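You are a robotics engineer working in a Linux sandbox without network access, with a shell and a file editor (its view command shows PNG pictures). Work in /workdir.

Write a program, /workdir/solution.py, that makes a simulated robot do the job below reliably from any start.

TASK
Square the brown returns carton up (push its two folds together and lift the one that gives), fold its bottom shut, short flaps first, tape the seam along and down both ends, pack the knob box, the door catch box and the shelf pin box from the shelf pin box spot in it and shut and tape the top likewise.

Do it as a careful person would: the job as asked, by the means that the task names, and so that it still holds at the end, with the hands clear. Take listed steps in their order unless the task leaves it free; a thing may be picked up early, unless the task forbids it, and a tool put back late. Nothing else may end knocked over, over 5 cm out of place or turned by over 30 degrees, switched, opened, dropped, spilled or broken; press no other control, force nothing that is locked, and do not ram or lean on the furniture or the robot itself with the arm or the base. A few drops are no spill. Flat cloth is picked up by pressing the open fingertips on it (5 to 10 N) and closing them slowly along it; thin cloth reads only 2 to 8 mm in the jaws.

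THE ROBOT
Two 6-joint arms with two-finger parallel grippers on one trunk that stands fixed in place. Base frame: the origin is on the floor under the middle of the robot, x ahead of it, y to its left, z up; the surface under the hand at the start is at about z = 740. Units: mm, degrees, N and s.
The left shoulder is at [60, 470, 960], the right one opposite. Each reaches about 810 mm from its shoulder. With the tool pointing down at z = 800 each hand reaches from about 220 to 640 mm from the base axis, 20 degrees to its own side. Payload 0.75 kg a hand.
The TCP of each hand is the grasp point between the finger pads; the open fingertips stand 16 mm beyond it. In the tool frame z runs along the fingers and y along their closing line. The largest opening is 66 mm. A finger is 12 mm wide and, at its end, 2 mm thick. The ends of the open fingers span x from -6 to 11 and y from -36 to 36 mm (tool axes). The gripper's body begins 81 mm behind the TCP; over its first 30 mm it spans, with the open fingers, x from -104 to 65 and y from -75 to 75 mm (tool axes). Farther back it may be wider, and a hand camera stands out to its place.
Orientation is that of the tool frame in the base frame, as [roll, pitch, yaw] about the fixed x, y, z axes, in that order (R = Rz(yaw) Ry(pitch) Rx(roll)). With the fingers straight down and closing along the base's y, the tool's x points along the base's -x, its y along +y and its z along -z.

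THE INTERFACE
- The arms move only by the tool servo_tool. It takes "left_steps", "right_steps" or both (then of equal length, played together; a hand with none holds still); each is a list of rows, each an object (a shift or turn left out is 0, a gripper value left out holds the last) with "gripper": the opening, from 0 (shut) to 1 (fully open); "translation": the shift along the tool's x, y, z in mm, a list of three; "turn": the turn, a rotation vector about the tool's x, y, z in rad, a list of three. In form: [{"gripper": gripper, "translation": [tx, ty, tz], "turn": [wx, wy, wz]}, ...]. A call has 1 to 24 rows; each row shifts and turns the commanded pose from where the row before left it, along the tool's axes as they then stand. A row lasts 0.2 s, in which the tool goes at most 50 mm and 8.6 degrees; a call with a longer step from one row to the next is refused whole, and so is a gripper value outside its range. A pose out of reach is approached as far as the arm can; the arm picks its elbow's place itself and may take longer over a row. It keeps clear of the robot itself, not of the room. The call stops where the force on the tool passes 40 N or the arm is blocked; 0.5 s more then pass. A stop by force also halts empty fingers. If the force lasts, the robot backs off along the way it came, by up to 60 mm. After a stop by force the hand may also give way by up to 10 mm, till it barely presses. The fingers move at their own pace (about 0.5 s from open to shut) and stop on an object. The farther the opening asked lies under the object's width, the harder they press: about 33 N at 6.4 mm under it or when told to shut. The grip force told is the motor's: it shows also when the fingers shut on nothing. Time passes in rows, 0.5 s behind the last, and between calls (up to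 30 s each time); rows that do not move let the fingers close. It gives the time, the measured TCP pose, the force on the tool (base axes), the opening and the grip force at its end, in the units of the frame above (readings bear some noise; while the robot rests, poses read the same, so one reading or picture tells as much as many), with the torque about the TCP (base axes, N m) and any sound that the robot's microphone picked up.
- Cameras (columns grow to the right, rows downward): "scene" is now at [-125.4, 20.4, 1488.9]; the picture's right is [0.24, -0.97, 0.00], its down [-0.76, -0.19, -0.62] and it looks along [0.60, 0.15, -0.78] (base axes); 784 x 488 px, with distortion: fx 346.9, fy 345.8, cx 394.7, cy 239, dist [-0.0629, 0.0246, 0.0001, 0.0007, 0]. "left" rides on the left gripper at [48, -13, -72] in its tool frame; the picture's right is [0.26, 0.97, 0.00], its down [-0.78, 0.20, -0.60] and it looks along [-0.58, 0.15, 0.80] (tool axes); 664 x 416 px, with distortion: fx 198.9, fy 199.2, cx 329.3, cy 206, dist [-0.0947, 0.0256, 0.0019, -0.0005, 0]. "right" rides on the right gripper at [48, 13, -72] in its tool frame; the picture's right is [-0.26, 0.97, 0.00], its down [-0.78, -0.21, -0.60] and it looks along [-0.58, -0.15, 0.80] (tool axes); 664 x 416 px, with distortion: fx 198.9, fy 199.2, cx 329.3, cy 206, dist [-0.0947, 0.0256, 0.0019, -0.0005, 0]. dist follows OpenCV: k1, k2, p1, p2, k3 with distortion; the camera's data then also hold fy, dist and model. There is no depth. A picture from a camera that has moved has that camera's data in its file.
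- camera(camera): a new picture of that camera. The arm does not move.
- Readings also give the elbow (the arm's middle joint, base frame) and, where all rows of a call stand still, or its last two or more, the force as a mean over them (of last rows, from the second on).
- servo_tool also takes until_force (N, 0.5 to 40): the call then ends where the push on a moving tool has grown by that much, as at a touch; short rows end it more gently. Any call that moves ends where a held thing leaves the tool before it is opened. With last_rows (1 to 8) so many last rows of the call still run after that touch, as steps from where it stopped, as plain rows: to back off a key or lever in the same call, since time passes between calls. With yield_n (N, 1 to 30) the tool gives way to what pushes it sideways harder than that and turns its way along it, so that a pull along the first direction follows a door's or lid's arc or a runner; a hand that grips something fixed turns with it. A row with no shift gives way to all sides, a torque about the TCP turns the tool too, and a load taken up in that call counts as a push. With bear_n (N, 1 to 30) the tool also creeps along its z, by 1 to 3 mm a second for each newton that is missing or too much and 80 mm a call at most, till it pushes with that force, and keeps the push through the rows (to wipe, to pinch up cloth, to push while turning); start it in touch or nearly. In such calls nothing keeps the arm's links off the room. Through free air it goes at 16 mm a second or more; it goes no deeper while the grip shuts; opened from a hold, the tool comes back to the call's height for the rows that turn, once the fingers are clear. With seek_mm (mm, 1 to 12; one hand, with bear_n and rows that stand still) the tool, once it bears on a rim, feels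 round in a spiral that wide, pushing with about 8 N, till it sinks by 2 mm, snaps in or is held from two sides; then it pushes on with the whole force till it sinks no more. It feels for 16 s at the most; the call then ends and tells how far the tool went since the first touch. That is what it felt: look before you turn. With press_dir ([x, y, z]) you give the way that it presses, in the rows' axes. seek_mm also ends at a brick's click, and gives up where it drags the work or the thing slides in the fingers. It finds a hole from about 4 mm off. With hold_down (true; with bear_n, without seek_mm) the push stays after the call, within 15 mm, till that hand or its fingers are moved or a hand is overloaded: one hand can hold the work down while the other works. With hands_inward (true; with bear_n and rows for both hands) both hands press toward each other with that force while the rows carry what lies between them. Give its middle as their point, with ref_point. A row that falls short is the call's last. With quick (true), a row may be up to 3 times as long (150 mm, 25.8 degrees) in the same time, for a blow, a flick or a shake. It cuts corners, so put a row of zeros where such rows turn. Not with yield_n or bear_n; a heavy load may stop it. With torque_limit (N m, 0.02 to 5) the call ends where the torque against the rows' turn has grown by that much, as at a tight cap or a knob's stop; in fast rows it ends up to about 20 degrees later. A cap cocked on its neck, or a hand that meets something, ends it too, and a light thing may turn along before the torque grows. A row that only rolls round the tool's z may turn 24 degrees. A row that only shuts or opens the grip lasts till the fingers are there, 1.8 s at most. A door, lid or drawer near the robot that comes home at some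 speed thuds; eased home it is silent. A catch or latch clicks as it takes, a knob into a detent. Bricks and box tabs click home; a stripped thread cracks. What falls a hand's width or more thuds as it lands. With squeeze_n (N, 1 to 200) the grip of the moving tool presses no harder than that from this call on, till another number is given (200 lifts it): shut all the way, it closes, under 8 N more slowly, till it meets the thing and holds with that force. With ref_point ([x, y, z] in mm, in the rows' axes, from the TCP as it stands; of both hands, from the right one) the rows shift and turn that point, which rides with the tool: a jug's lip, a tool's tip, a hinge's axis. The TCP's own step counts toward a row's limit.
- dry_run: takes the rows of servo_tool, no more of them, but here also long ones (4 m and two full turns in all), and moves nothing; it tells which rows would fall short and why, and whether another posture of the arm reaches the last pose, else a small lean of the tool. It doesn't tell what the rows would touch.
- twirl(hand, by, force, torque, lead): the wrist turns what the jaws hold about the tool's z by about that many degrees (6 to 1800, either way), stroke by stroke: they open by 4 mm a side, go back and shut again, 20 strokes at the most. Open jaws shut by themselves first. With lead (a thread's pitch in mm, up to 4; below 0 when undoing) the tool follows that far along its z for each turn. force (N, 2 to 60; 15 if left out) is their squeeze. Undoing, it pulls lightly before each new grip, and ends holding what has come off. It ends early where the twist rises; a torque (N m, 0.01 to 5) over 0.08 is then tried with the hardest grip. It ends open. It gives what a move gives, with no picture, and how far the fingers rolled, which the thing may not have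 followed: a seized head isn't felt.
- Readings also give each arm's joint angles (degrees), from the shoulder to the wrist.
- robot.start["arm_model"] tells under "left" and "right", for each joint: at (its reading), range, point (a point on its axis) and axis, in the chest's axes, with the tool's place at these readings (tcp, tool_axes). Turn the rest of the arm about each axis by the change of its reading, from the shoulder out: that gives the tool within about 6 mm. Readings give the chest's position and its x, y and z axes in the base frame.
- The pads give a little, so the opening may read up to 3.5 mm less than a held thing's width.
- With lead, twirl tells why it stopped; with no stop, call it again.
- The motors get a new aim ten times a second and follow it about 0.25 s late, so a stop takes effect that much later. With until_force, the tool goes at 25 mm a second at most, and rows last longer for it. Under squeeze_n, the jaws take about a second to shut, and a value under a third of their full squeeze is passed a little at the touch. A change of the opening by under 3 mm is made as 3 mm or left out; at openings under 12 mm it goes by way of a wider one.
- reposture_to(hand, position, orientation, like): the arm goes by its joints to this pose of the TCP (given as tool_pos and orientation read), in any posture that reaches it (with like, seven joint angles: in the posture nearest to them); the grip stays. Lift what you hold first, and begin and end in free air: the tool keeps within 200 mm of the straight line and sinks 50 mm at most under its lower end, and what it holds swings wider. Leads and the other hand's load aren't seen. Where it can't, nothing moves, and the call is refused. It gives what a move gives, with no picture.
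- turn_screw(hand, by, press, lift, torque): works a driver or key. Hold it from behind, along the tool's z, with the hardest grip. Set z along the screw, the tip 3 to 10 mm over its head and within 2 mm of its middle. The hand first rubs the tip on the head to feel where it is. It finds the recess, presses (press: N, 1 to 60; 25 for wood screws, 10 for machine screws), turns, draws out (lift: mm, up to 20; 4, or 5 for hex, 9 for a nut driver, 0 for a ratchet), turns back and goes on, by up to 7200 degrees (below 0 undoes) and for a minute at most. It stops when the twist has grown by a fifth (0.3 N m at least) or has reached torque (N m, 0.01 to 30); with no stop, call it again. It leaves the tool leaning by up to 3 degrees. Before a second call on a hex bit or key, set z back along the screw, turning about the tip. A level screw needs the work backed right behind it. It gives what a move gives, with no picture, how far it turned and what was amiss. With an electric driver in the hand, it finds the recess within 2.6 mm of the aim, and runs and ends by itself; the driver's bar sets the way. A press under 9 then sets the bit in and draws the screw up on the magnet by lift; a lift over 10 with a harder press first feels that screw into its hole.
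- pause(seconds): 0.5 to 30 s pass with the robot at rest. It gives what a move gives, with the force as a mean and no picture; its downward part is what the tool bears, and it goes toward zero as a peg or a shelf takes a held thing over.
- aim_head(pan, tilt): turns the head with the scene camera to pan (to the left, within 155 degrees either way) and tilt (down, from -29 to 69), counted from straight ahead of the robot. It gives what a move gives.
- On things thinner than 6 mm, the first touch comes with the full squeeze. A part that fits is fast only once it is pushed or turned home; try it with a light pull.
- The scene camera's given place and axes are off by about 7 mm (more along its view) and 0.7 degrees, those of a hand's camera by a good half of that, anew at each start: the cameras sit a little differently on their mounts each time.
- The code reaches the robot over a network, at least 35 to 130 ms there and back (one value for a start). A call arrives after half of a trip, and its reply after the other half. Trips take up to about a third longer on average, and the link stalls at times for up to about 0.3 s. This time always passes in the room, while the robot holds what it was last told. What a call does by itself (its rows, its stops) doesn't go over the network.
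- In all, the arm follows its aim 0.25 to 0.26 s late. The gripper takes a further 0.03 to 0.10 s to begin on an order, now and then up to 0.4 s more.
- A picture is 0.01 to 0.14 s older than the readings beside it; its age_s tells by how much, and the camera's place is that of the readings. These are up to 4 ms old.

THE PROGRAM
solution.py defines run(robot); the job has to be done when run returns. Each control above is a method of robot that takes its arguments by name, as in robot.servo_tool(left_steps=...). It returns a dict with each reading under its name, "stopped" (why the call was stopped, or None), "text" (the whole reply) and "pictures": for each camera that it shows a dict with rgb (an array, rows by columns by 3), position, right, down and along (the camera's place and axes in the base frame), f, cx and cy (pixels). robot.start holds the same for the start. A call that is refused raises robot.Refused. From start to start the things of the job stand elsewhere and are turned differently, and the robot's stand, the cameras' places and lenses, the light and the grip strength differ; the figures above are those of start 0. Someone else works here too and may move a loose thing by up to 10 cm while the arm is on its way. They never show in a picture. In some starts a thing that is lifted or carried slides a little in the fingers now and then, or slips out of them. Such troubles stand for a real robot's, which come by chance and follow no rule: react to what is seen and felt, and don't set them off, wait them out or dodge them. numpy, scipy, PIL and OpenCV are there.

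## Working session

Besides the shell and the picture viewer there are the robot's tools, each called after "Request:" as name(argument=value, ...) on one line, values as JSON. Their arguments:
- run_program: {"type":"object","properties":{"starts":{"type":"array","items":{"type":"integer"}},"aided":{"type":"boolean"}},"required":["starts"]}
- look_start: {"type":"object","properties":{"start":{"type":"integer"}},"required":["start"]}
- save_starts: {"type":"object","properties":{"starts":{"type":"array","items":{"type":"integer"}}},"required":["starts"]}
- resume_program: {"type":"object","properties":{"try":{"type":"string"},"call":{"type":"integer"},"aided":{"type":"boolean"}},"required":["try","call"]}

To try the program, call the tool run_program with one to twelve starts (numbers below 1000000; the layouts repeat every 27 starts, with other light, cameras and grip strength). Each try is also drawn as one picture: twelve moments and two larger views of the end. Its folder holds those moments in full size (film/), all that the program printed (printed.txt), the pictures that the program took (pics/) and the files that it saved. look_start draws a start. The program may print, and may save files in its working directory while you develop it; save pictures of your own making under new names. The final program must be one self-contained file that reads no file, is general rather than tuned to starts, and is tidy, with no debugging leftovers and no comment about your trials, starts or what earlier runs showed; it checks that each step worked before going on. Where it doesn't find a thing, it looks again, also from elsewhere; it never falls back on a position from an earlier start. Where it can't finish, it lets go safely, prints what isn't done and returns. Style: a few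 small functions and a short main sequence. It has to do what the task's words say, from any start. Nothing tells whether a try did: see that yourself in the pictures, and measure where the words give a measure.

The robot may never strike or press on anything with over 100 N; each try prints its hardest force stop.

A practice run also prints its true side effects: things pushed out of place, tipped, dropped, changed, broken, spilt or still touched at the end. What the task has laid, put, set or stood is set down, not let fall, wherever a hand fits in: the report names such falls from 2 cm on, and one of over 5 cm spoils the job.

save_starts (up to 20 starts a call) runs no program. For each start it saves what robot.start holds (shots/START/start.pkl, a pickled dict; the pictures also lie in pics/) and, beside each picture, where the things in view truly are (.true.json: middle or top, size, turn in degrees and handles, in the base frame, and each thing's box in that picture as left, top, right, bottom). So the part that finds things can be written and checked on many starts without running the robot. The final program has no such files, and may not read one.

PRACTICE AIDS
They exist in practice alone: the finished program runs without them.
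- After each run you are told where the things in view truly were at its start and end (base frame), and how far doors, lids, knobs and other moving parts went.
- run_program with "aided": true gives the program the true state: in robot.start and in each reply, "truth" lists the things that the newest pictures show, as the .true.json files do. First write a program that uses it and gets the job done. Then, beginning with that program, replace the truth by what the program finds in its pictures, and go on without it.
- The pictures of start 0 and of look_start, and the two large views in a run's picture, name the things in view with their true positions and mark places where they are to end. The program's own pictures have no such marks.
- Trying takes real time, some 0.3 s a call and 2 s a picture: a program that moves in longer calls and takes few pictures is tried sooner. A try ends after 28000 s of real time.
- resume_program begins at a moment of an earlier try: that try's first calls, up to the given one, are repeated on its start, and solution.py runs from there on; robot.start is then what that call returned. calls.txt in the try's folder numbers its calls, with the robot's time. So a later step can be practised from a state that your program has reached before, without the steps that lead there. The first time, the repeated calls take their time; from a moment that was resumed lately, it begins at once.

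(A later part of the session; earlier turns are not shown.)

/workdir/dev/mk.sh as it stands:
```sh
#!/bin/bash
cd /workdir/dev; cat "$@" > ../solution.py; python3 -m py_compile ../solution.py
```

Request:
run_program(starts=[44,45,46,47,48,50,52,53,54,55])

```text
start 44: the program ran to its end; ended at 1359 s after 454 calls; force stops 0; side effects: none; picture: runs/068_start44/film.png
truly, at the start (base frame, mm): brown returns carton middle [450.0, -88.0, 742.0], turned -92.0 degrees; knob box middle [289.0, 156.0, 759.0], turned -92.0 degrees; brown returns carton inside top [405.0, -86.0, 828.0], turned -92.0 degrees; door catch box middle [440.0, 129.0, 755.0], turned -86.0 degrees; shelf pin box middle [557.0, 81.0, 757.0], turned -98.0 degrees; brown returns carton left bottom flap middle [361.0, -49.0, 749.0], turned to 0.0 degrees (shut 90.0, open 0.0); brown returns carton left wall middle [451.0, -53.0, 749.0], turned to 2.0 degrees (shut 90.0, open 0.0); brown returns carton front bottom flap middle [356.0, -84.0, 742.0], turned to 0.0 degrees (shut 90.0, open 0.0); brown returns carton left top flap middle [541.0, -56.0, 749.0], turned to 0.0 degrees (shut 90.0, open 0.0); brown returns carton back bottom flap middle [349.0, -254.0, 752.0], turned to 0.0 degrees (shut 90.0, open 0.0); brown returns carton front top flap middle [544.0, -91.0, 742.0], turned to 0.0 degrees (shut 90.0, open 0.0); brown returns carton back wall middle [443.0, -258.0, 752.0], turned to 178.0 degrees (shut 90.0, open 0.0); brown returns carton back top flap middle [537.0, -261.0, 752.0], turned to 0.0 degrees (shut 90.0, open 0.0)
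truly, at the end (base frame, mm): brown returns carton middle [465.0, -25.0, 792.0], turned -49.0 degrees; knob box middle [428.0, -60.0, 766.0], turned -51.0 degrees; brown returns carton inside top [400.0, -82.0, 748.0], turned -49.0 degrees; door catch box middle [374.0, -109.0, 762.0], turned -50.0 degrees; shelf pin box middle [418.0, -68.0, 802.0], turned 40.0 degrees; red tape gun middle [460.0, -568.0, 769.0], turned -6.0 degrees
truly, parts that move: brown returns carton left bottom flap turns from 90 (shut) to 0 (open) degrees: 0 at the start, 0 to 149.6 on the way, 89.7 at the end; brown returns carton left wall turns from 90 (shut) to 0 (open) degrees: 2 at the start, 2 to 135 on the way, 88.1 at the end; brown returns carton front bottom flap turns from 90 (shut) to 0 (open) degrees: 0 at the start, 0 to 90.3 on the way, 90 at the end; brown returns carton left top flap turns from 90 (shut) to 0 (open) degrees: 0 at the start, 0 to 149.9 on the way, 91.5 at the end; brown returns carton back bottom flap turns from 90 (shut) to 0 (open) degrees: 0 at the start, 0 to 90.3 on the way, 90 at the end; brown returns carton front top flap turns from 90 (shut) to 0 (open) degrees: 0 at the start, -55.7 to 90.4 on the way, 90.3 at the end; brown returns carton back wall turns from 90 (shut) to 0 (open) degrees: 178 at the start, 45 to 178 on the way, 91.9 at the end; brown returns carton back top flap turns from 90 (shut) to 0 (open) degrees: 0 at the start, -62.4 to 90.3 on the way, 90.2 at the end
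The carton is packed and taped.

start 45: the program ran to its end; ended at 1297 s after 434 calls; force stops 0; side effects: none; picture: runs/068_start45/film.png
truly, at the start (base frame, mm): knob box middle [335.0, 79.0, 759.0], turned 143.0 degrees; brown returns carton inside top [422.0, -110.0, 828.0], turned -110.0 degrees; door catch box middle [495.0, 199.0, 755.0], turned 59.0 degrees; shelf pin box middle [598.0, 79.0, 757.0], turned -80.0 degrees; brown returns carton front bottom flap middle [376.0, -93.0, 742.0], turned to 0.0 degrees (shut 90.0, open 0.0); brown returns carton left bottom flap middle [392.0, -61.0, 749.0], turned to 0.0 degrees (shut 90.0, open 0.0); brown returns carton back bottom flap middle [317.0, -252.0, 752.0], turned to 0.0 degrees (shut 90.0, open 0.0); brown returns carton left wall middle [476.0, -93.0, 749.0], turned to 2.0 degrees (shut 90.0, open 0.0); brown returns carton back wall middle [405.0, -285.0, 752.0], turned to 178.0 degrees (shut 90.0, open 0.0); brown returns carton left top flap middle [560.0, -124.0, 749.0], turned to 0.0 degrees (shut 90.0, open 0.0); brown returns carton front top flap middle [552.0, -158.0, 742.0], turned to 0.0 degrees (shut 90.0, open 0.0); brown returns carton back top flap middle [493.0, -317.0, 752.0], turned to 0.0 degrees (shut 90.0, open 0.0)
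truly, at the end (base frame, mm): brown returns carton middle [467.0, -16.0, 792.0], turned -49.0 degrees; knob box middle [432.0, -51.0, 766.0], turned 131.0 degrees; brown returns carton inside top [401.0, -73.0, 748.0], turned -49.0 degrees; door catch box middle [374.0, -101.0, 762.0], turned 130.0 degrees; shelf pin box middle [423.0, -60.0, 802.0], turned 42.0 degrees; red tape gun middle [512.0, -563.0, 769.0], turned 0.0 degrees
truly, parts that move: brown returns carton front bottom flap turns from 90 (shut) to 0 (open) degrees: 0 at the start, 0 to 90.3 on the way, 90 at the end; brown returns carton left bottom flap turns from 90 (shut) to 0 (open) degrees: 0 at the start, 0 to 150.1 on the way, 89.7 at the end; brown returns carton back bottom flap turns from 90 (shut) to 0 (open) degrees: 0 at the start, 0 to 90.3 on the way, 90 at the end; brown returns carton left wall turns from 90 (shut) to 0 (open) degrees: 2 at the start, 2 to 135 on the way, 88.3 at the end; brown returns carton back wall turns from 90 (shut) to 0 (open) degrees: 178 at the start, 45 to 178 on the way, 91.7 at the end; brown returns carton left top flap turns from 90 (shut) to 0 (open) degrees: 0 at the start, 0 to 150.1 on the way, 91.4 at the end; brown returns carton front top flap turns from 90 (shut) to 0 (open) degrees: 0 at the start, -55.5 to 90.4 on the way, 90.3 at the end; brown returns carton back top flap turns from 90 (shut) to 0 (open) degrees: 0 at the start, -60.7 to 90.3 on the way, 90.2 at the end
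The carton is packed and taped.

start 46: the program ran to its end; ended at 1366 s after 456 calls; force stops 0; side effects: none; picture: runs/068_start46/film.png
truly, at the start (base frame, mm): brown returns carton middle [376.0, -107.0, 742.0], turned -75.0 degrees; knob box middle [304.0, 119.0, 759.0], turned -134.0 degrees; brown returns carton inside top [333.0, -119.0, 828.0], turned -75.0 degrees; door catch box middle [398.0, 150.0, 755.0], turned -94.0 degrees; shelf pin box middle [523.0, 101.0, 757.0], turned -97.0 degrees; brown returns carton left bottom flap middle [280.0, -97.0, 749.0], turned to 0.0 degrees (shut 90.0, open 0.0); brown returns carton left wall middle [367.0, -73.0, 749.0], turned to 2.0 degrees (shut 90.0, open 0.0); brown returns carton front bottom flap middle [286.0, -132.0, 742.0], turned to 0.0 degrees (shut 90.0, open 0.0); brown returns carton left top flap middle [454.0, -49.0, 749.0], turned to 0.0 degrees (shut 90.0, open 0.0); brown returns carton back bottom flap middle [331.0, -295.0, 752.0], turned to 0.0 degrees (shut 90.0, open 0.0); brown returns carton front top flap middle [467.0, -82.0, 742.0], turned to 0.0 degrees (shut 90.0, open 0.0); brown returns carton back wall middle [421.0, -270.0, 752.0], turned to 178.0 degrees (shut 90.0, open 0.0); brown returns carton back top flap middle [512.0, -245.0, 752.0], turned to 0.0 degrees (shut 90.0, open 0.0); red tape gun middle [432.0, -512.0, 769.0], turned 36.0 degrees
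truly, at the end (base frame, mm): brown returns carton middle [468.0, -17.0, 792.0], turned -49.0 degrees; knob box middle [433.0, -51.0, 766.0], turned -50.0 degrees; brown returns carton inside top [403.0, -75.0, 748.0], turned -49.0 degrees; door catch box middle [376.0, -100.0, 762.0], turned -49.0 degrees; shelf pin box middle [422.0, -60.0, 802.0], turned 41.0 degrees; red tape gun middle [430.0, -508.0, 769.0], turned 38.0 degrees
truly, parts that move: brown returns carton left bottom flap turns from 90 (shut) to 0 (open) degrees: 0 at the start, 0 to 149.6 on the way, 89.7 at the end; brown returns carton left wall turns from 90 (shut) to 0 (open) degrees: 2 at the start, 2 to 135 on the way, 88.2 at the end; brown returns carton front bottom flap turns from 90 (shut) to 0 (open) degrees: 0 at the start, 0 to 90.3 on the way, 90 at the end; brown returns carton left top flap turns from 90 (shut) to 0 (open) degrees: 0 at the start, 0 to 149.6 on the way, 91.4 at the end; brown returns carton back bottom flap turns from 90 (shut) to 0 (open) degrees: 0 at the start, 0 to 90.3 on the way, 90 at the end; brown returns carton front top flap turns from 90 (shut) to 0 (open) degrees: 0 at the start, -58.3 to 90.4 on the way, 90.3 at the end; brown returns carton back wall turns from 90 (shut) to 0 (open) degrees: 178 at the start, 45 to 178 on the way, 91.8 at the end; brown returns carton back top flap turns from 90 (shut) to 0 (open) degrees: 0 at the start, -61.4 to 90.3 on the way, 90.2 at the end
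make room on the table: the knob box has been moved
The carton is packed and taped.

start 47: the program ran to its end; ended at 1515 s after 498 calls; force stops 0; side effects: none; picture: runs/068_start47/film.png
truly, at the start (base frame, mm): knob box middle [360.0, 167.0, 759.0], turned 8.0 degrees; brown returns carton inside top [446.0, -69.0, 828.0], turned -74.0 degrees; door catch box middle [468.0, 165.0, 755.0], turned 58.0 degrees; shelf pin box middle [585.0, 160.0, 757.0], turned -92.0 degrees; brown returns carton left bottom flap middle [392.0, -47.0, 749.0], turned to 0.0 degrees (shut 90.0, open 0.0); brown returns carton front bottom flap middle [398.0, -82.0, 742.0], turned to 0.0 degrees (shut 90.0, open 0.0); brown returns carton left wall middle [479.0, -23.0, 749.0], turned to 2.0 degrees (shut 90.0, open 0.0); brown returns carton back bottom flap middle [444.0, -246.0, 752.0], turned to 0.0 degrees (shut 90.0, open 0.0); brown returns carton back wall middle [535.0, -220.0, 752.0], turned to 178.0 degrees (shut 90.0, open 0.0); brown returns carton left top flap middle [566.0, 2.0, 749.0], turned to 0.0 degrees (shut 90.0, open 0.0); brown returns carton front top flap middle [579.0, -31.0, 742.0], turned to 0.0 degrees (shut 90.0, open 0.0); brown returns carton back top flap middle [625.0, -195.0, 752.0], turned to 0.0 degrees (shut 90.0, open 0.0)
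truly, at the end (base frame, mm): brown returns carton middle [472.0, -25.0, 792.0], turned -50.0 degrees; knob box middle [435.0, -58.0, 766.0], turned -52.0 degrees; brown returns carton inside top [405.0, -81.0, 748.0], turned -50.0 degrees; door catch box middle [379.0, -107.0, 762.0], turned -51.0 degrees; shelf pin box middle [426.0, -67.0, 802.0], turned 38.0 degrees; red tape gun middle [493.0, -551.0, 769.0], turned -2.0 degrees
truly, parts that move: brown returns carton left bottom flap turns from 90 (shut) to 0 (open) degrees: 0 at the start, 0 to 150 on the way, 89.7 at the end; brown returns carton front bottom flap turns from 90 (shut) to 0 (open) degrees: 0 at the start, 0 to 90.3 on the way, 90 at the end; brown returns carton left wall turns from 90 (shut) to 0 (open) degrees: 2 at the start, 2 to 135 on the way, 88 at the end; brown returns carton back bottom flap turns from 90 (shut) to 0 (open) degrees: 0 at the start, 0 to 90.3 on the way, 90 at the end; brown returns carton back wall turns from 90 (shut) to 0 (open) degrees: 178 at the start, 45 to 178 on the way, 92 at the end; brown returns carton left top flap turns from 90 (shut) to 0 (open) degrees: 0 at the start, 0 to 150.1 on the way, 91.4 at the end; brown returns carton front top flap turns from 90 (shut) to 0 (open) degrees: 0 at the start, -60.9 to 90.4 on the way, 90.3 at the end; brown returns carton back top flap turns from 90 (shut) to 0 (open) degrees: 0 at the start, -61.1 to 90.3 on the way, 90.2 at the end
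make room on the table: the door catch box has been moved
turn it top up: the carton does not stay where it is put
The carton is packed and taped.

start 48: the program ran to its end; ended at 1612 s after 569 calls; force stops 0; side effects: none; picture: runs/068_start48/film.png
truly, at the start (base frame, mm): knob box middle [346.0, 160.0, 759.0], turned -49.0 degrees; brown returns carton inside top [408.0, -47.0, 828.0], turned -106.0 degrees; door catch box middle [463.0, 226.0, 755.0], turned -101.0 degrees; shelf pin box middle [575.0, 129.0, 757.0], turned -114.0 degrees; brown returns carton front bottom flap middle [361.0, -34.0, 742.0], turned to 0.0 degrees (shut 90.0, open 0.0); brown returns carton left bottom flap middle [375.0, -1.0, 749.0], turned to 0.0 degrees (shut 90.0, open 0.0); brown returns carton back bottom flap middle [313.0, -197.0, 752.0], turned to 0.0 degrees (shut 90.0, open 0.0); brown returns carton left wall middle [461.0, -26.0, 749.0], turned to 2.0 degrees (shut 90.0, open 0.0); brown returns carton back wall middle [404.0, -223.0, 752.0], turned to 178.0 degrees (shut 90.0, open 0.0); brown returns carton front top flap middle [541.0, -86.0, 742.0], turned to 0.0 degrees (shut 90.0, open 0.0); brown returns carton left top flap middle [547.0, -51.0, 749.0], turned to 0.0 degrees (shut 90.0, open 0.0); brown returns carton back top flap middle [494.0, -249.0, 752.0], turned to 0.0 degrees (shut 90.0, open 0.0)
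truly, at the end (base frame, mm): brown returns carton middle [470.0, -19.0, 792.0], turned -50.0 degrees; knob box middle [440.0, -51.0, 766.0], turned -49.0 degrees; brown returns carton inside top [404.0, -75.0, 748.0], turned -50.0 degrees; door catch box middle [379.0, -101.0, 762.0], turned -49.0 degrees; shelf pin box middle [425.0, -61.0, 802.0], turned 41.0 degrees; red tape gun middle [501.0, -511.0, 769.0], turned 7.0 degrees
truly, parts that move: brown returns carton front bottom flap turns from 90 (shut) to 0 (open) degrees: 0 at the start, 0 to 90.3 on the way, 90 at the end; brown returns carton left bottom flap turns from 90 (shut) to 0 (open) degrees: 0 at the start, 0 to 150.3 on the way, 89.7 at the end; brown returns carton back bottom flap turns from 90 (shut) to 0 (open) degrees: 0 at the start, 0 to 90.4 on the way, 90 at the end; brown returns carton left wall turns from 90 (shut) to 0 (open) degrees: 2 at the start, 2 to 135 on the way, 88.5 at the end; brown returns carton back wall turns from 90 (shut) to 0 (open) degrees: 178 at the start, 45 to 178 on the way, 91.5 at the end; brown returns carton front top flap turns from 90 (shut) to 0 (open) degrees: 0 at the start, -57.9 to 90.4 on the way, 90.3 at the end; brown returns carton left top flap turns from 90 (shut) to 0 (open) degrees: 0 at the start, 0 to 150.3 on the way, 91.6 at the end; brown returns carton back top flap turns from 90 (shut) to 0 (open) degrees: 0 at the start, -61.6 to 90.3 on the way, 90.2 at the end
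The carton is packed and taped.

start 50: the program ran to its end; ended at 1368 s after 451 calls; force stops 0; side effects: none; picture: runs/068_start50/film.png
truly, at the start (base frame, mm): knob box middle [311.0, 202.0, 759.0], turned 131.0 degrees; brown returns carton inside top [409.0, -57.0, 828.0], turned -94.0 degrees; door catch box middle [414.0, 234.0, 755.0], turned -72.0 degrees; shelf pin box middle [537.0, 138.0, 757.0], turned -96.0 degrees; brown returns carton front bottom flap middle [360.0, -53.0, 742.0], turned to 0.0 degrees (shut 90.0, open 0.0); brown returns carton left bottom flap middle [366.0, -19.0, 749.0], turned to 0.0 degrees (shut 90.0, open 0.0); brown returns carton back bottom flap middle [349.0, -223.0, 752.0], turned to 0.0 degrees (shut 90.0, open 0.0); brown returns carton left wall middle [456.0, -25.0, 749.0], turned to 2.0 degrees (shut 90.0, open 0.0); brown returns carton back wall middle [442.0, -229.0, 752.0], turned to 178.0 degrees (shut 90.0, open 0.0); brown returns carton left top flap middle [546.0, -31.0, 749.0], turned to 0.0 degrees (shut 90.0, open 0.0); brown returns carton front top flap middle [547.0, -66.0, 742.0], turned to 0.0 degrees (shut 90.0, open 0.0); brown returns carton back top flap middle [536.0, -236.0, 752.0], turned to 0.0 degrees (shut 90.0, open 0.0)
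truly, at the end (base frame, mm): brown returns carton middle [465.0, -18.0, 792.0], turned -49.0 degrees; knob box middle [430.0, -53.0, 766.0], turned 128.0 degrees; brown returns carton inside top [399.0, -74.0, 748.0], turned -49.0 degrees; door catch box middle [375.0, -100.0, 762.0], turned -49.0 degrees; shelf pin box middle [417.0, -62.0, 802.0], turned 41.0 degrees; red tape gun middle [450.0, -486.0, 769.0], turned 10.0 degrees
truly, parts that move: brown returns carton front bottom flap turns from 90 (shut) to 0 (open) degrees: 0 at the start, 0 to 90.3 on the way, 90 at the end; brown returns carton left bottom flap turns from 90 (shut) to 0 (open) degrees: 0 at the start, 0 to 149.9 on the way, 89.7 at the end; brown returns carton back bottom flap turns from 90 (shut) to 0 (open) degrees: 0 at the start, 0 to 90.4 on the way, 90 at the end; brown returns carton left wall turns from 90 (shut) to 0 (open) degrees: 2 at the start, 2 to 135 on the way, 88.5 at the end; brown returns carton back wall turns from 90 (shut) to 0 (open) degrees: 178 at the start, 45 to 178 on the way, 91.5 at the end; brown returns carton left top flap turns from 90 (shut) to 0 (open) degrees: 0 at the start, 0 to 149.6 on the way, 91.2 at the end; brown returns carton front top flap turns from 90 (shut) to 0 (open) degrees: 0 at the start, -57.9 to 90.4 on the way, 90.3 at the end; brown returns carton back top flap turns from 90 (shut) to 0 (open) degrees: 0 at the start, -62.3 to 90.3 on the way, 90.2 at the end
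pack the shelf pin box: the shelf pin box has been moved
The carton is packed and taped.

start 52: the program ran to its end; ended at 1347 s after 442 calls; force stops 0; side effects: none; picture: runs/068_start52/film.png
truly, at the start (base frame, mm): brown returns carton middle [410.0, -105.0, 742.0], turned -90.0 degrees; knob box middle [308.0, 162.0, 759.0], turned 34.0 degrees; brown returns carton inside top [365.0, -105.0, 828.0], turned -90.0 degrees; door catch box middle [406.0, 102.0, 755.0], turned 98.0 degrees; shelf pin box middle [520.0, 120.0, 757.0], turned -81.0 degrees; brown returns carton left bottom flap middle [320.0, -70.0, 749.0], turned to 0.0 degrees (shut 90.0, open 0.0); brown returns carton front bottom flap middle [316.0, -105.0, 742.0], turned to 0.0 degrees (shut 90.0, open 0.0); brown returns carton left wall middle [410.0, -70.0, 749.0], turned to 2.0 degrees (shut 90.0, open 0.0); brown returns carton back bottom flap middle [316.0, -275.0, 752.0], turned to 0.0 degrees (shut 90.0, open 0.0); brown returns carton back wall middle [410.0, -275.0, 752.0], turned to 178.0 degrees (shut 90.0, open 0.0); brown returns carton left top flap middle [500.0, -70.0, 749.0], turned to 0.0 degrees (shut 90.0, open 0.0); brown returns carton front top flap middle [504.0, -105.0, 742.0], turned to 0.0 degrees (shut 90.0, open 0.0); brown returns carton back top flap middle [504.0, -275.0, 752.0], turned to 0.0 degrees (shut 90.0, open 0.0)
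truly, at the end (base frame, mm): brown returns carton middle [472.0, -15.0, 792.0], turned -49.0 degrees; knob box middle [440.0, -46.0, 766.0], turned -50.0 degrees; brown returns carton inside top [406.0, -71.0, 748.0], turned -49.0 degrees; door catch box middle [380.0, -96.0, 762.0], turned 131.0 degrees; shelf pin box middle [427.0, -55.0, 802.0], turned 40.0 degrees; red tape gun middle [426.0, -545.0, 769.0], turned 13.0 degrees
truly, parts that move: brown returns carton left bottom flap turns from 90 (shut) to 0 (open) degrees: 0 at the start, 0 to 149.6 on the way, 89.7 at the end; brown returns carton front bottom flap turns from 90 (shut) to 0 (open) degrees: 0 at the start, 0 to 90.3 on the way, 90 at the end; brown returns carton left wall turns from 90 (shut) to 0 (open) degrees: 2 at the start, 2 to 135 on the way, 88.5 at the end; brown returns carton back bottom flap turns from 90 (shut) to 0 (open) degrees: 0 at the start, 0 to 90.4 on the way, 90 at the end; brown returns carton back wall turns from 90 (shut) to 0 (open) degrees: 178 at the start, 45 to 178 on the way, 91.5 at the end; brown returns carton left top flap turns from 90 (shut) to 0 (open) degrees: 0 at the start, 0 to 149.2 on the way, 91.2 at the end; brown returns carton front top flap turns from 90 (shut) to 0 (open) degrees: 0 at the start, -62.2 to 90.4 on the way, 90.3 at the end; brown returns carton back top flap turns from 90 (shut) to 0 (open) degrees: 0 at the start, -58.7 to 90.3 on the way, 90.2 at the end
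The carton is packed and taped.

start 53: the program ran to its end; ended at 1378 s after 464 calls; force stops 0; side effects: none; picture: runs/068_start53/film.png
truly, at the start (base frame, mm): brown returns carton middle [425.0, -39.0, 742.0], turned -73.0 degrees; knob box middle [329.0, 249.0, 759.0], turned -53.0 degrees; brown returns carton inside top [382.0, -52.0, 828.0], turned -73.0 degrees; door catch box middle [449.0, 306.0, 755.0], turned 161.0 degrees; shelf pin box middle [605.0, 187.0, 757.0], turned -76.0 degrees; brown returns carton left bottom flap middle [328.0, -31.0, 749.0], turned to 0.0 degrees (shut 90.0, open 0.0); brown returns carton left wall middle [414.0, -5.0, 749.0], turned to 2.0 degrees (shut 90.0, open 0.0); brown returns carton front bottom flap middle [335.0, -66.0, 742.0], turned to 0.0 degrees (shut 90.0, open 0.0); brown returns carton left top flap middle [500.0, 21.0, 749.0], turned to 0.0 degrees (shut 90.0, open 0.0); brown returns carton back bottom flap middle [385.0, -228.0, 752.0], turned to 0.0 degrees (shut 90.0, open 0.0); brown returns carton front top flap middle [514.0, -11.0, 742.0], turned to 0.0 degrees (shut 90.0, open 0.0); brown returns carton back wall middle [474.0, -201.0, 752.0], turned to 178.0 degrees (shut 90.0, open 0.0); brown returns carton back top flap middle [564.0, -174.0, 752.0], turned to 0.0 degrees (shut 90.0, open 0.0)
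truly, at the end (base frame, mm): brown returns carton middle [465.0, -18.0, 792.0], turned -50.0 degrees; knob box middle [429.0, -53.0, 766.0], turned -51.0 degrees; brown returns carton inside top [399.0, -74.0, 748.0], turned -50.0 degrees; door catch box middle [371.0, -99.0, 762.0], turned 130.0 degrees; shelf pin box middle [416.0, -63.0, 802.0], turned 40.0 degrees; red tape gun middle [490.0, -445.0, 769.0], turned 12.0 degrees
truly, parts that move: brown returns carton left bottom flap turns from 90 (shut) to 0 (open) degrees: 0 at the start, 0 to 149.9 on the way, 89.7 at the end; brown returns carton left wall turns from 90 (shut) to 0 (open) degrees: 2 at the start, 2 to 135 on the way, 88.2 at the end; brown returns carton front bottom flap turns from 90 (shut) to 0 (open) degrees: 0 at the start, 0 to 90.3 on the way, 90 at the end; brown returns carton left top flap turns from 90 (shut) to 0 (open) degrees: 0 at the start, 0 to 150.1 on the way, 91.6 at the end; brown returns carton back bottom flap turns from 90 (shut) to 0 (open) degrees: 0 at the start, 0 to 90.4 on the way, 90 at the end; brown returns carton front top flap turns from 90 (shut) to 0 (open) degrees: 0 at the start, -56.7 to 90.4 on the way, 90.3 at the end; brown returns carton back wall turns from 90 (shut) to 0 (open) degrees: 178 at the start, 45 to 178 on the way, 91.8 at the end; brown returns carton back top flap turns from 90 (shut) to 0 (open) degrees: 0 at the start, -62.3 to 90.3 on the way, 90.2 at the end
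make room on the table: stopped in row 6 (left hand): the held thing left the tool; the commanded pose is now the measured one
The carton is packed and taped.

start 54: the program ran to its end; ended at 1371 s after 452 calls; force stops 0; side effects: none; picture: runs/068_start54/film.png
truly, at the start (base frame, mm): knob box middle [285.0, 78.0, 759.0], turned -85.0 degrees; brown returns carton inside top [429.0, -131.0, 828.0], turned -107.0 degrees; door catch box middle [401.0, 92.0, 755.0], turned -66.0 degrees; shelf pin box middle [527.0, 109.0, 757.0], turned -57.0 degrees; brown returns carton back bottom flap middle [333.0, -280.0, 752.0], turned to 0.0 degrees (shut 90.0, open 0.0); brown returns carton back wall middle [423.0, -306.0, 752.0], turned to 178.0 degrees (shut 90.0, open 0.0); brown returns carton right bottom flap middle [327.0, -314.0, 745.0], turned to -0.0 degrees (shut 90.0, open 0.0); brown returns carton front bottom flap middle [382.0, -117.0, 742.0], turned to 0.0 degrees (shut 90.0, open 0.0); brown returns carton left bottom flap middle [396.0, -84.0, 749.0], turned to 0.0 degrees (shut 90.0, open 0.0); brown returns carton left wall middle [482.0, -110.0, 749.0], turned to 2.0 degrees (shut 90.0, open 0.0); brown returns carton back top flap middle [513.0, -333.0, 752.0], turned to 0.0 degrees (shut 90.0, open 0.0); brown returns carton front top flap middle [562.0, -170.0, 742.0], turned to 0.0 degrees (shut 90.0, open 0.0); brown returns carton left top flap middle [568.0, -136.0, 749.0], turned to 0.0 degrees (shut 90.0, open 0.0); red tape gun middle [428.0, -511.0, 769.0], turned -14.0 degrees
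truly, at the end (base frame, mm): brown returns carton middle [475.0, -20.0, 792.0], turned -50.0 degrees; knob box middle [442.0, -52.0, 766.0], turned -51.0 degrees; brown returns carton inside top [409.0, -76.0, 748.0], turned -50.0 degrees; door catch box middle [382.0, -100.0, 762.0], turned -51.0 degrees; shelf pin box middle [431.0, -63.0, 802.0], turned 41.0 degrees; red tape gun middle [426.0, -499.0, 769.0], turned 3.0 degrees
truly, parts that move: brown returns carton back bottom flap turns from 90 (shut) to 0 (open) degrees: 0 at the start, 0 to 90.4 on the way, 90 at the end; brown returns carton back wall turns from 90 (shut) to 0 (open) degrees: 178 at the start, 45 to 178 on the way, 91.8 at the end; brown returns carton right bottom flap turns from 90 (shut) to 0 (open) degrees: -0 at the start, -0 to 149.9 on the way, 89.7 at the end; brown returns carton front bottom flap turns from 90 (shut) to 0 (open) degrees: 0 at the start, 0 to 90.3 on the way, 90 at the end; brown returns carton left bottom flap turns from 90 (shut) to 0 (open) degrees: 0 at the start, 0 to 150.2 on the way, 89.7 at the end; brown returns carton left wall turns from 90 (shut) to 0 (open) degrees: 2 at the start, 2 to 135 on the way, 88.2 at the end; brown returns carton back top flap turns from 90 (shut) to 0 (open) degrees: 0 at the start, -63.7 to 90.3 on the way, 90.2 at the end; brown returns carton front top flap turns from 90 (shut) to 0 (open) degrees: 0 at the start, -58.3 to 90.4 on the way, 90.3 at the end
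The carton is packed and taped.

start 55: the program ran to its end; ended at 1570 s after 515 calls; force stops 0; side effects: none; picture: runs/068_start55/film.png
truly, at the start (base frame, mm): knob box middle [323.0, 171.0, 759.0], turned -83.0 degrees; brown returns carton inside top [434.0, -126.0, 828.0], turned -110.0 degrees; door catch box middle [410.0, 150.0, 755.0], turned -95.0 degrees; shelf pin box middle [520.0, 120.0, 757.0], turned -81.0 degrees; brown returns carton back wall middle [419.0, -301.0, 752.0], turned to 178.0 degrees (shut 90.0, open 0.0); brown returns carton back top flap middle [507.0, -333.0, 752.0], turned to 0.0 degrees (shut 90.0, open 0.0); brown returns carton back bottom flap middle [330.0, -269.0, 752.0], turned to 0.0 degrees (shut 90.0, open 0.0); brown returns carton right bottom flap middle [322.0, -304.0, 745.0], turned to -0.0 degrees (shut 90.0, open 0.0); brown returns carton front top flap middle [564.0, -173.0, 742.0], turned to 0.0 degrees (shut 90.0, open 0.0); brown returns carton left wall middle [488.0, -108.0, 749.0], turned to 2.0 degrees (shut 90.0, open 0.0); brown returns carton front bottom flap middle [388.0, -110.0, 742.0], turned to 0.0 degrees (shut 90.0, open 0.0); brown returns carton left top flap middle [572.0, -138.0, 749.0], turned to 0.0 degrees (shut 90.0, open 0.0); brown returns carton left bottom flap middle [403.0, -78.0, 749.0], turned to 0.0 degrees (shut 90.0, open 0.0); red tape gun middle [420.0, -550.0, 769.0], turned 10.0 degrees; carton leaflet middle [780.0, -190.0, 873.0], turned -90.0 degrees
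truly, at the end (base frame, mm): brown returns carton middle [466.0, -19.0, 792.0], turned -49.0 degrees; knob box middle [433.0, -53.0, 766.0], turned -51.0 degrees; brown returns carton inside top [401.0, -76.0, 748.0], turned -49.0 degrees; door catch box middle [380.0, -108.0, 762.0], turned -49.0 degrees; shelf pin box middle [421.0, -64.0, 802.0], turned 40.0 degrees; red tape gun middle [567.0, -513.0, 789.0], turned 104.0 degrees
truly, parts that move: brown returns carton back wall turns from 90 (shut) to 0 (open) degrees: 178 at the start, 45 to 178 on the way, 91.7 at the end; brown returns carton back top flap turns from 90 (shut) to 0 (open) degrees: 0 at the start, -64.2 to 90.3 on the way, 53.4 at the end; brown returns carton back bottom flap turns from 90 (shut) to 0 (open) degrees: 0 at the start, 0 to 90.4 on the way, 90 at the end; brown returns carton right bottom flap turns from 90 (shut) to 0 (open) degrees: -0 at the start, -0 to 149.9 on the way, 89.7 at the end; brown returns carton front top flap turns from 90 (shut) to 0 (open) degrees: 0 at the start, -58.2 to 90.3 on the way, 53.4 at the end; brown returns carton left wall turns from 90 (shut) to 0 (open) degrees: 2 at the start, 2 to 135 on the way, 88.3 at the end; brown returns carton front bottom flap turns from 90 (shut) to 0 (open) degrees: 0 at the start, 0 to 90.3 on the way, 90 at the end; brown returns carton left top flap turns from 90 (shut) to 0 (open) degrees: 0 at the start, 0 to 149.7 on the way, 91.1 at the end
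tape the top: stopped in row 7 (right hand): the held thing left the tool; the commanded pose is now the measured one
tape the top: the tape gun is not to be seen
tape the top: the tape gun is not to be seen
tape the top: the tape gun is not to be seen
tape the top: the tape gun is not to be seen
tape the top: the tape gun is not to be seen
tape the top: the tape gun is not to be seen
tape the top: the tape gun is not to be seen
Not done: tape the top; put the tape gun back
```

```bash
cd /workdir; ls; ls runs | tail -15; ls runs/068_start55; ls runs/068_start55/film; cat runs/068_start55/printed.txt | tail -20
```

```text
__pycache__
dev
pics
runs
shots
solution.py
src
start0
066_start42
066_start43
067_start22
067_start23
067_start4
068_start44
068_start45
068_start46
068_start47
068_start48
068_start50
068_start52
068_start53
068_start54
068_start55
calls.txt
film
film.png
pics
printed.txt
solution.py
00_0s.png
01_482s.png
02_996s.png
03_1194s.png
04_1298s.png
05_1388s.png
06_1406s.png
07_1450s.png
08_1481s.png
09_1520s.png
10_1565s.png
11_1570s.png
tape the top: stopped in row 7 (right hand): the held thing left the tool; the commanded pose is now the measured one
tape the top: the tape gun is not to be seen
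tape the top: the tape gun is not to be seen
tape the top: the tape gun is not to be seen
tape the top: the tape gun is not to be seen
tape the top: the tape gun is not to be seen
tape the top: the tape gun is not to be seen
tape the top: the tape gun is not to be seen
Not done: tape the top; put the tape gun back
```

```bash
cd /workdir/src; ls -la; wc -l [a-h]_*.py; cat final.sh; cat mk.sh
```

```text
total 204
drwxr-xr-x 2 agent agent  4096 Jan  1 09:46 .
drwxr-xr-x 9 agent agent  4096 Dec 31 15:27 ..
-rw-r--r-- 1 agent agent  7022 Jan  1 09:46 a_core.py
-rw-r--r-- 1 agent agent  9022 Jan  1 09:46 b_motion.py
-rw-r--r-- 1 agent agent  1104 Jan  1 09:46 c_cam.py
-rw-r--r-- 1 agent agent  3839 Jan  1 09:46 d_survey.py
-rwxr-xr-x 1 agent agent  1914 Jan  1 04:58 dry.py
-rw-r--r-- 1 agent agent  8959 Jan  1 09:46 e_fit.py
-rw-r--r-- 1 agent agent   968 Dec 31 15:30 ed.py
-rw-r--r-- 1 agent agent  6748 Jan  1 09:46 f_find.py
-rwxr-xr-x 1 agent agent   169 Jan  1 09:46 final.sh
-rw-r--r-- 1 agent agent   737 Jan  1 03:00 flaps.py
-rw-r--r-- 1 agent agent 21972 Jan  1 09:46 g_steps.py
-rw-r--r-- 1 agent agent   734 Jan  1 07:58 gf.py
-rw-r--r-- 1 agent agent   594 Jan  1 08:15 gi.py
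-rw-r--r-- 1 agent agent   887 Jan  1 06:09 gp.py
-rw-r--r-- 1 agent agent  4686 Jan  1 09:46 h_main.py
-rwxr-xr-x 1 agent agent   248 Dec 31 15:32 last.sh
-rw-r--r-- 1 agent agent   785 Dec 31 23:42 lat.py
-rw-r--r-- 1 agent agent  3607 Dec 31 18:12 lib.py
-rwxr-xr-x 1 agent agent   173 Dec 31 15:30 mk.sh
-rwxr-xr-x 1 agent agent   124 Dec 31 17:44 py
-rw-r--r-- 1 agent agent   443 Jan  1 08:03 rolls.py
-rwxr-xr-x 1 agent agent   343 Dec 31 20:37 seg.sh
-rwxr-xr-x 1 agent agent  1887 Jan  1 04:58 smoke.py
-rw-r--r-- 1 agent agent   669 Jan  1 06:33 t1.py
-rw-r--r-- 1 agent agent  2132 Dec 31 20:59 t_dry.py
-rw-r--r-- 1 agent agent   816 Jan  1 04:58 t_reach.py
-rw-r--r-- 1 agent agent   840 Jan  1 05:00 t_reach2.py
-rw-r--r-- 1 agent agent  1192 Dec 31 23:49 tape.py
-rwxr-xr-x 1 agent agent   432 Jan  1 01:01 tr.sh
-rw-r--r-- 1 agent agent  1204 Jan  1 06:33 x_gun.py
-rw-r--r-- 1 agent agent   545 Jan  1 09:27 x_lean.py
-rw-r--r-- 1 agent agent   481 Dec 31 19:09 x_log.py
-rw-r--r-- 1 agent agent  1493 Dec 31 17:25 x_truth.py
-rw-r--r-- 1 agent agent  5938 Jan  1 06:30 y_dev.py
-rw-r--r-- 1 agent agent  6824 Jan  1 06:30 z1.py
  186 a_core.py
  185 b_motion.py
   23 c_cam.py
   74 d_survey.py
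  163 e_fit.py
  142 f_find.py
  486 g_steps.py
  130 h_main.py
 1389 total
#!/bin/bash
cd /workdir/src; cat [a-h]_*.py > ../solution.py; python3 -m py_compile ../solution.py; python3 -m pyflakes ../solution.py 2>/dev/null; wc -l ../solution.py
#!/bin/bash
# mk.sh "python lines" [extra files]
cd /workdir/src; { cat [a-h]_*.py "${@:2}" y_dev.py; echo -e "$1"; } > ../solution.py; python3 -m py_compile ../solution.py
```

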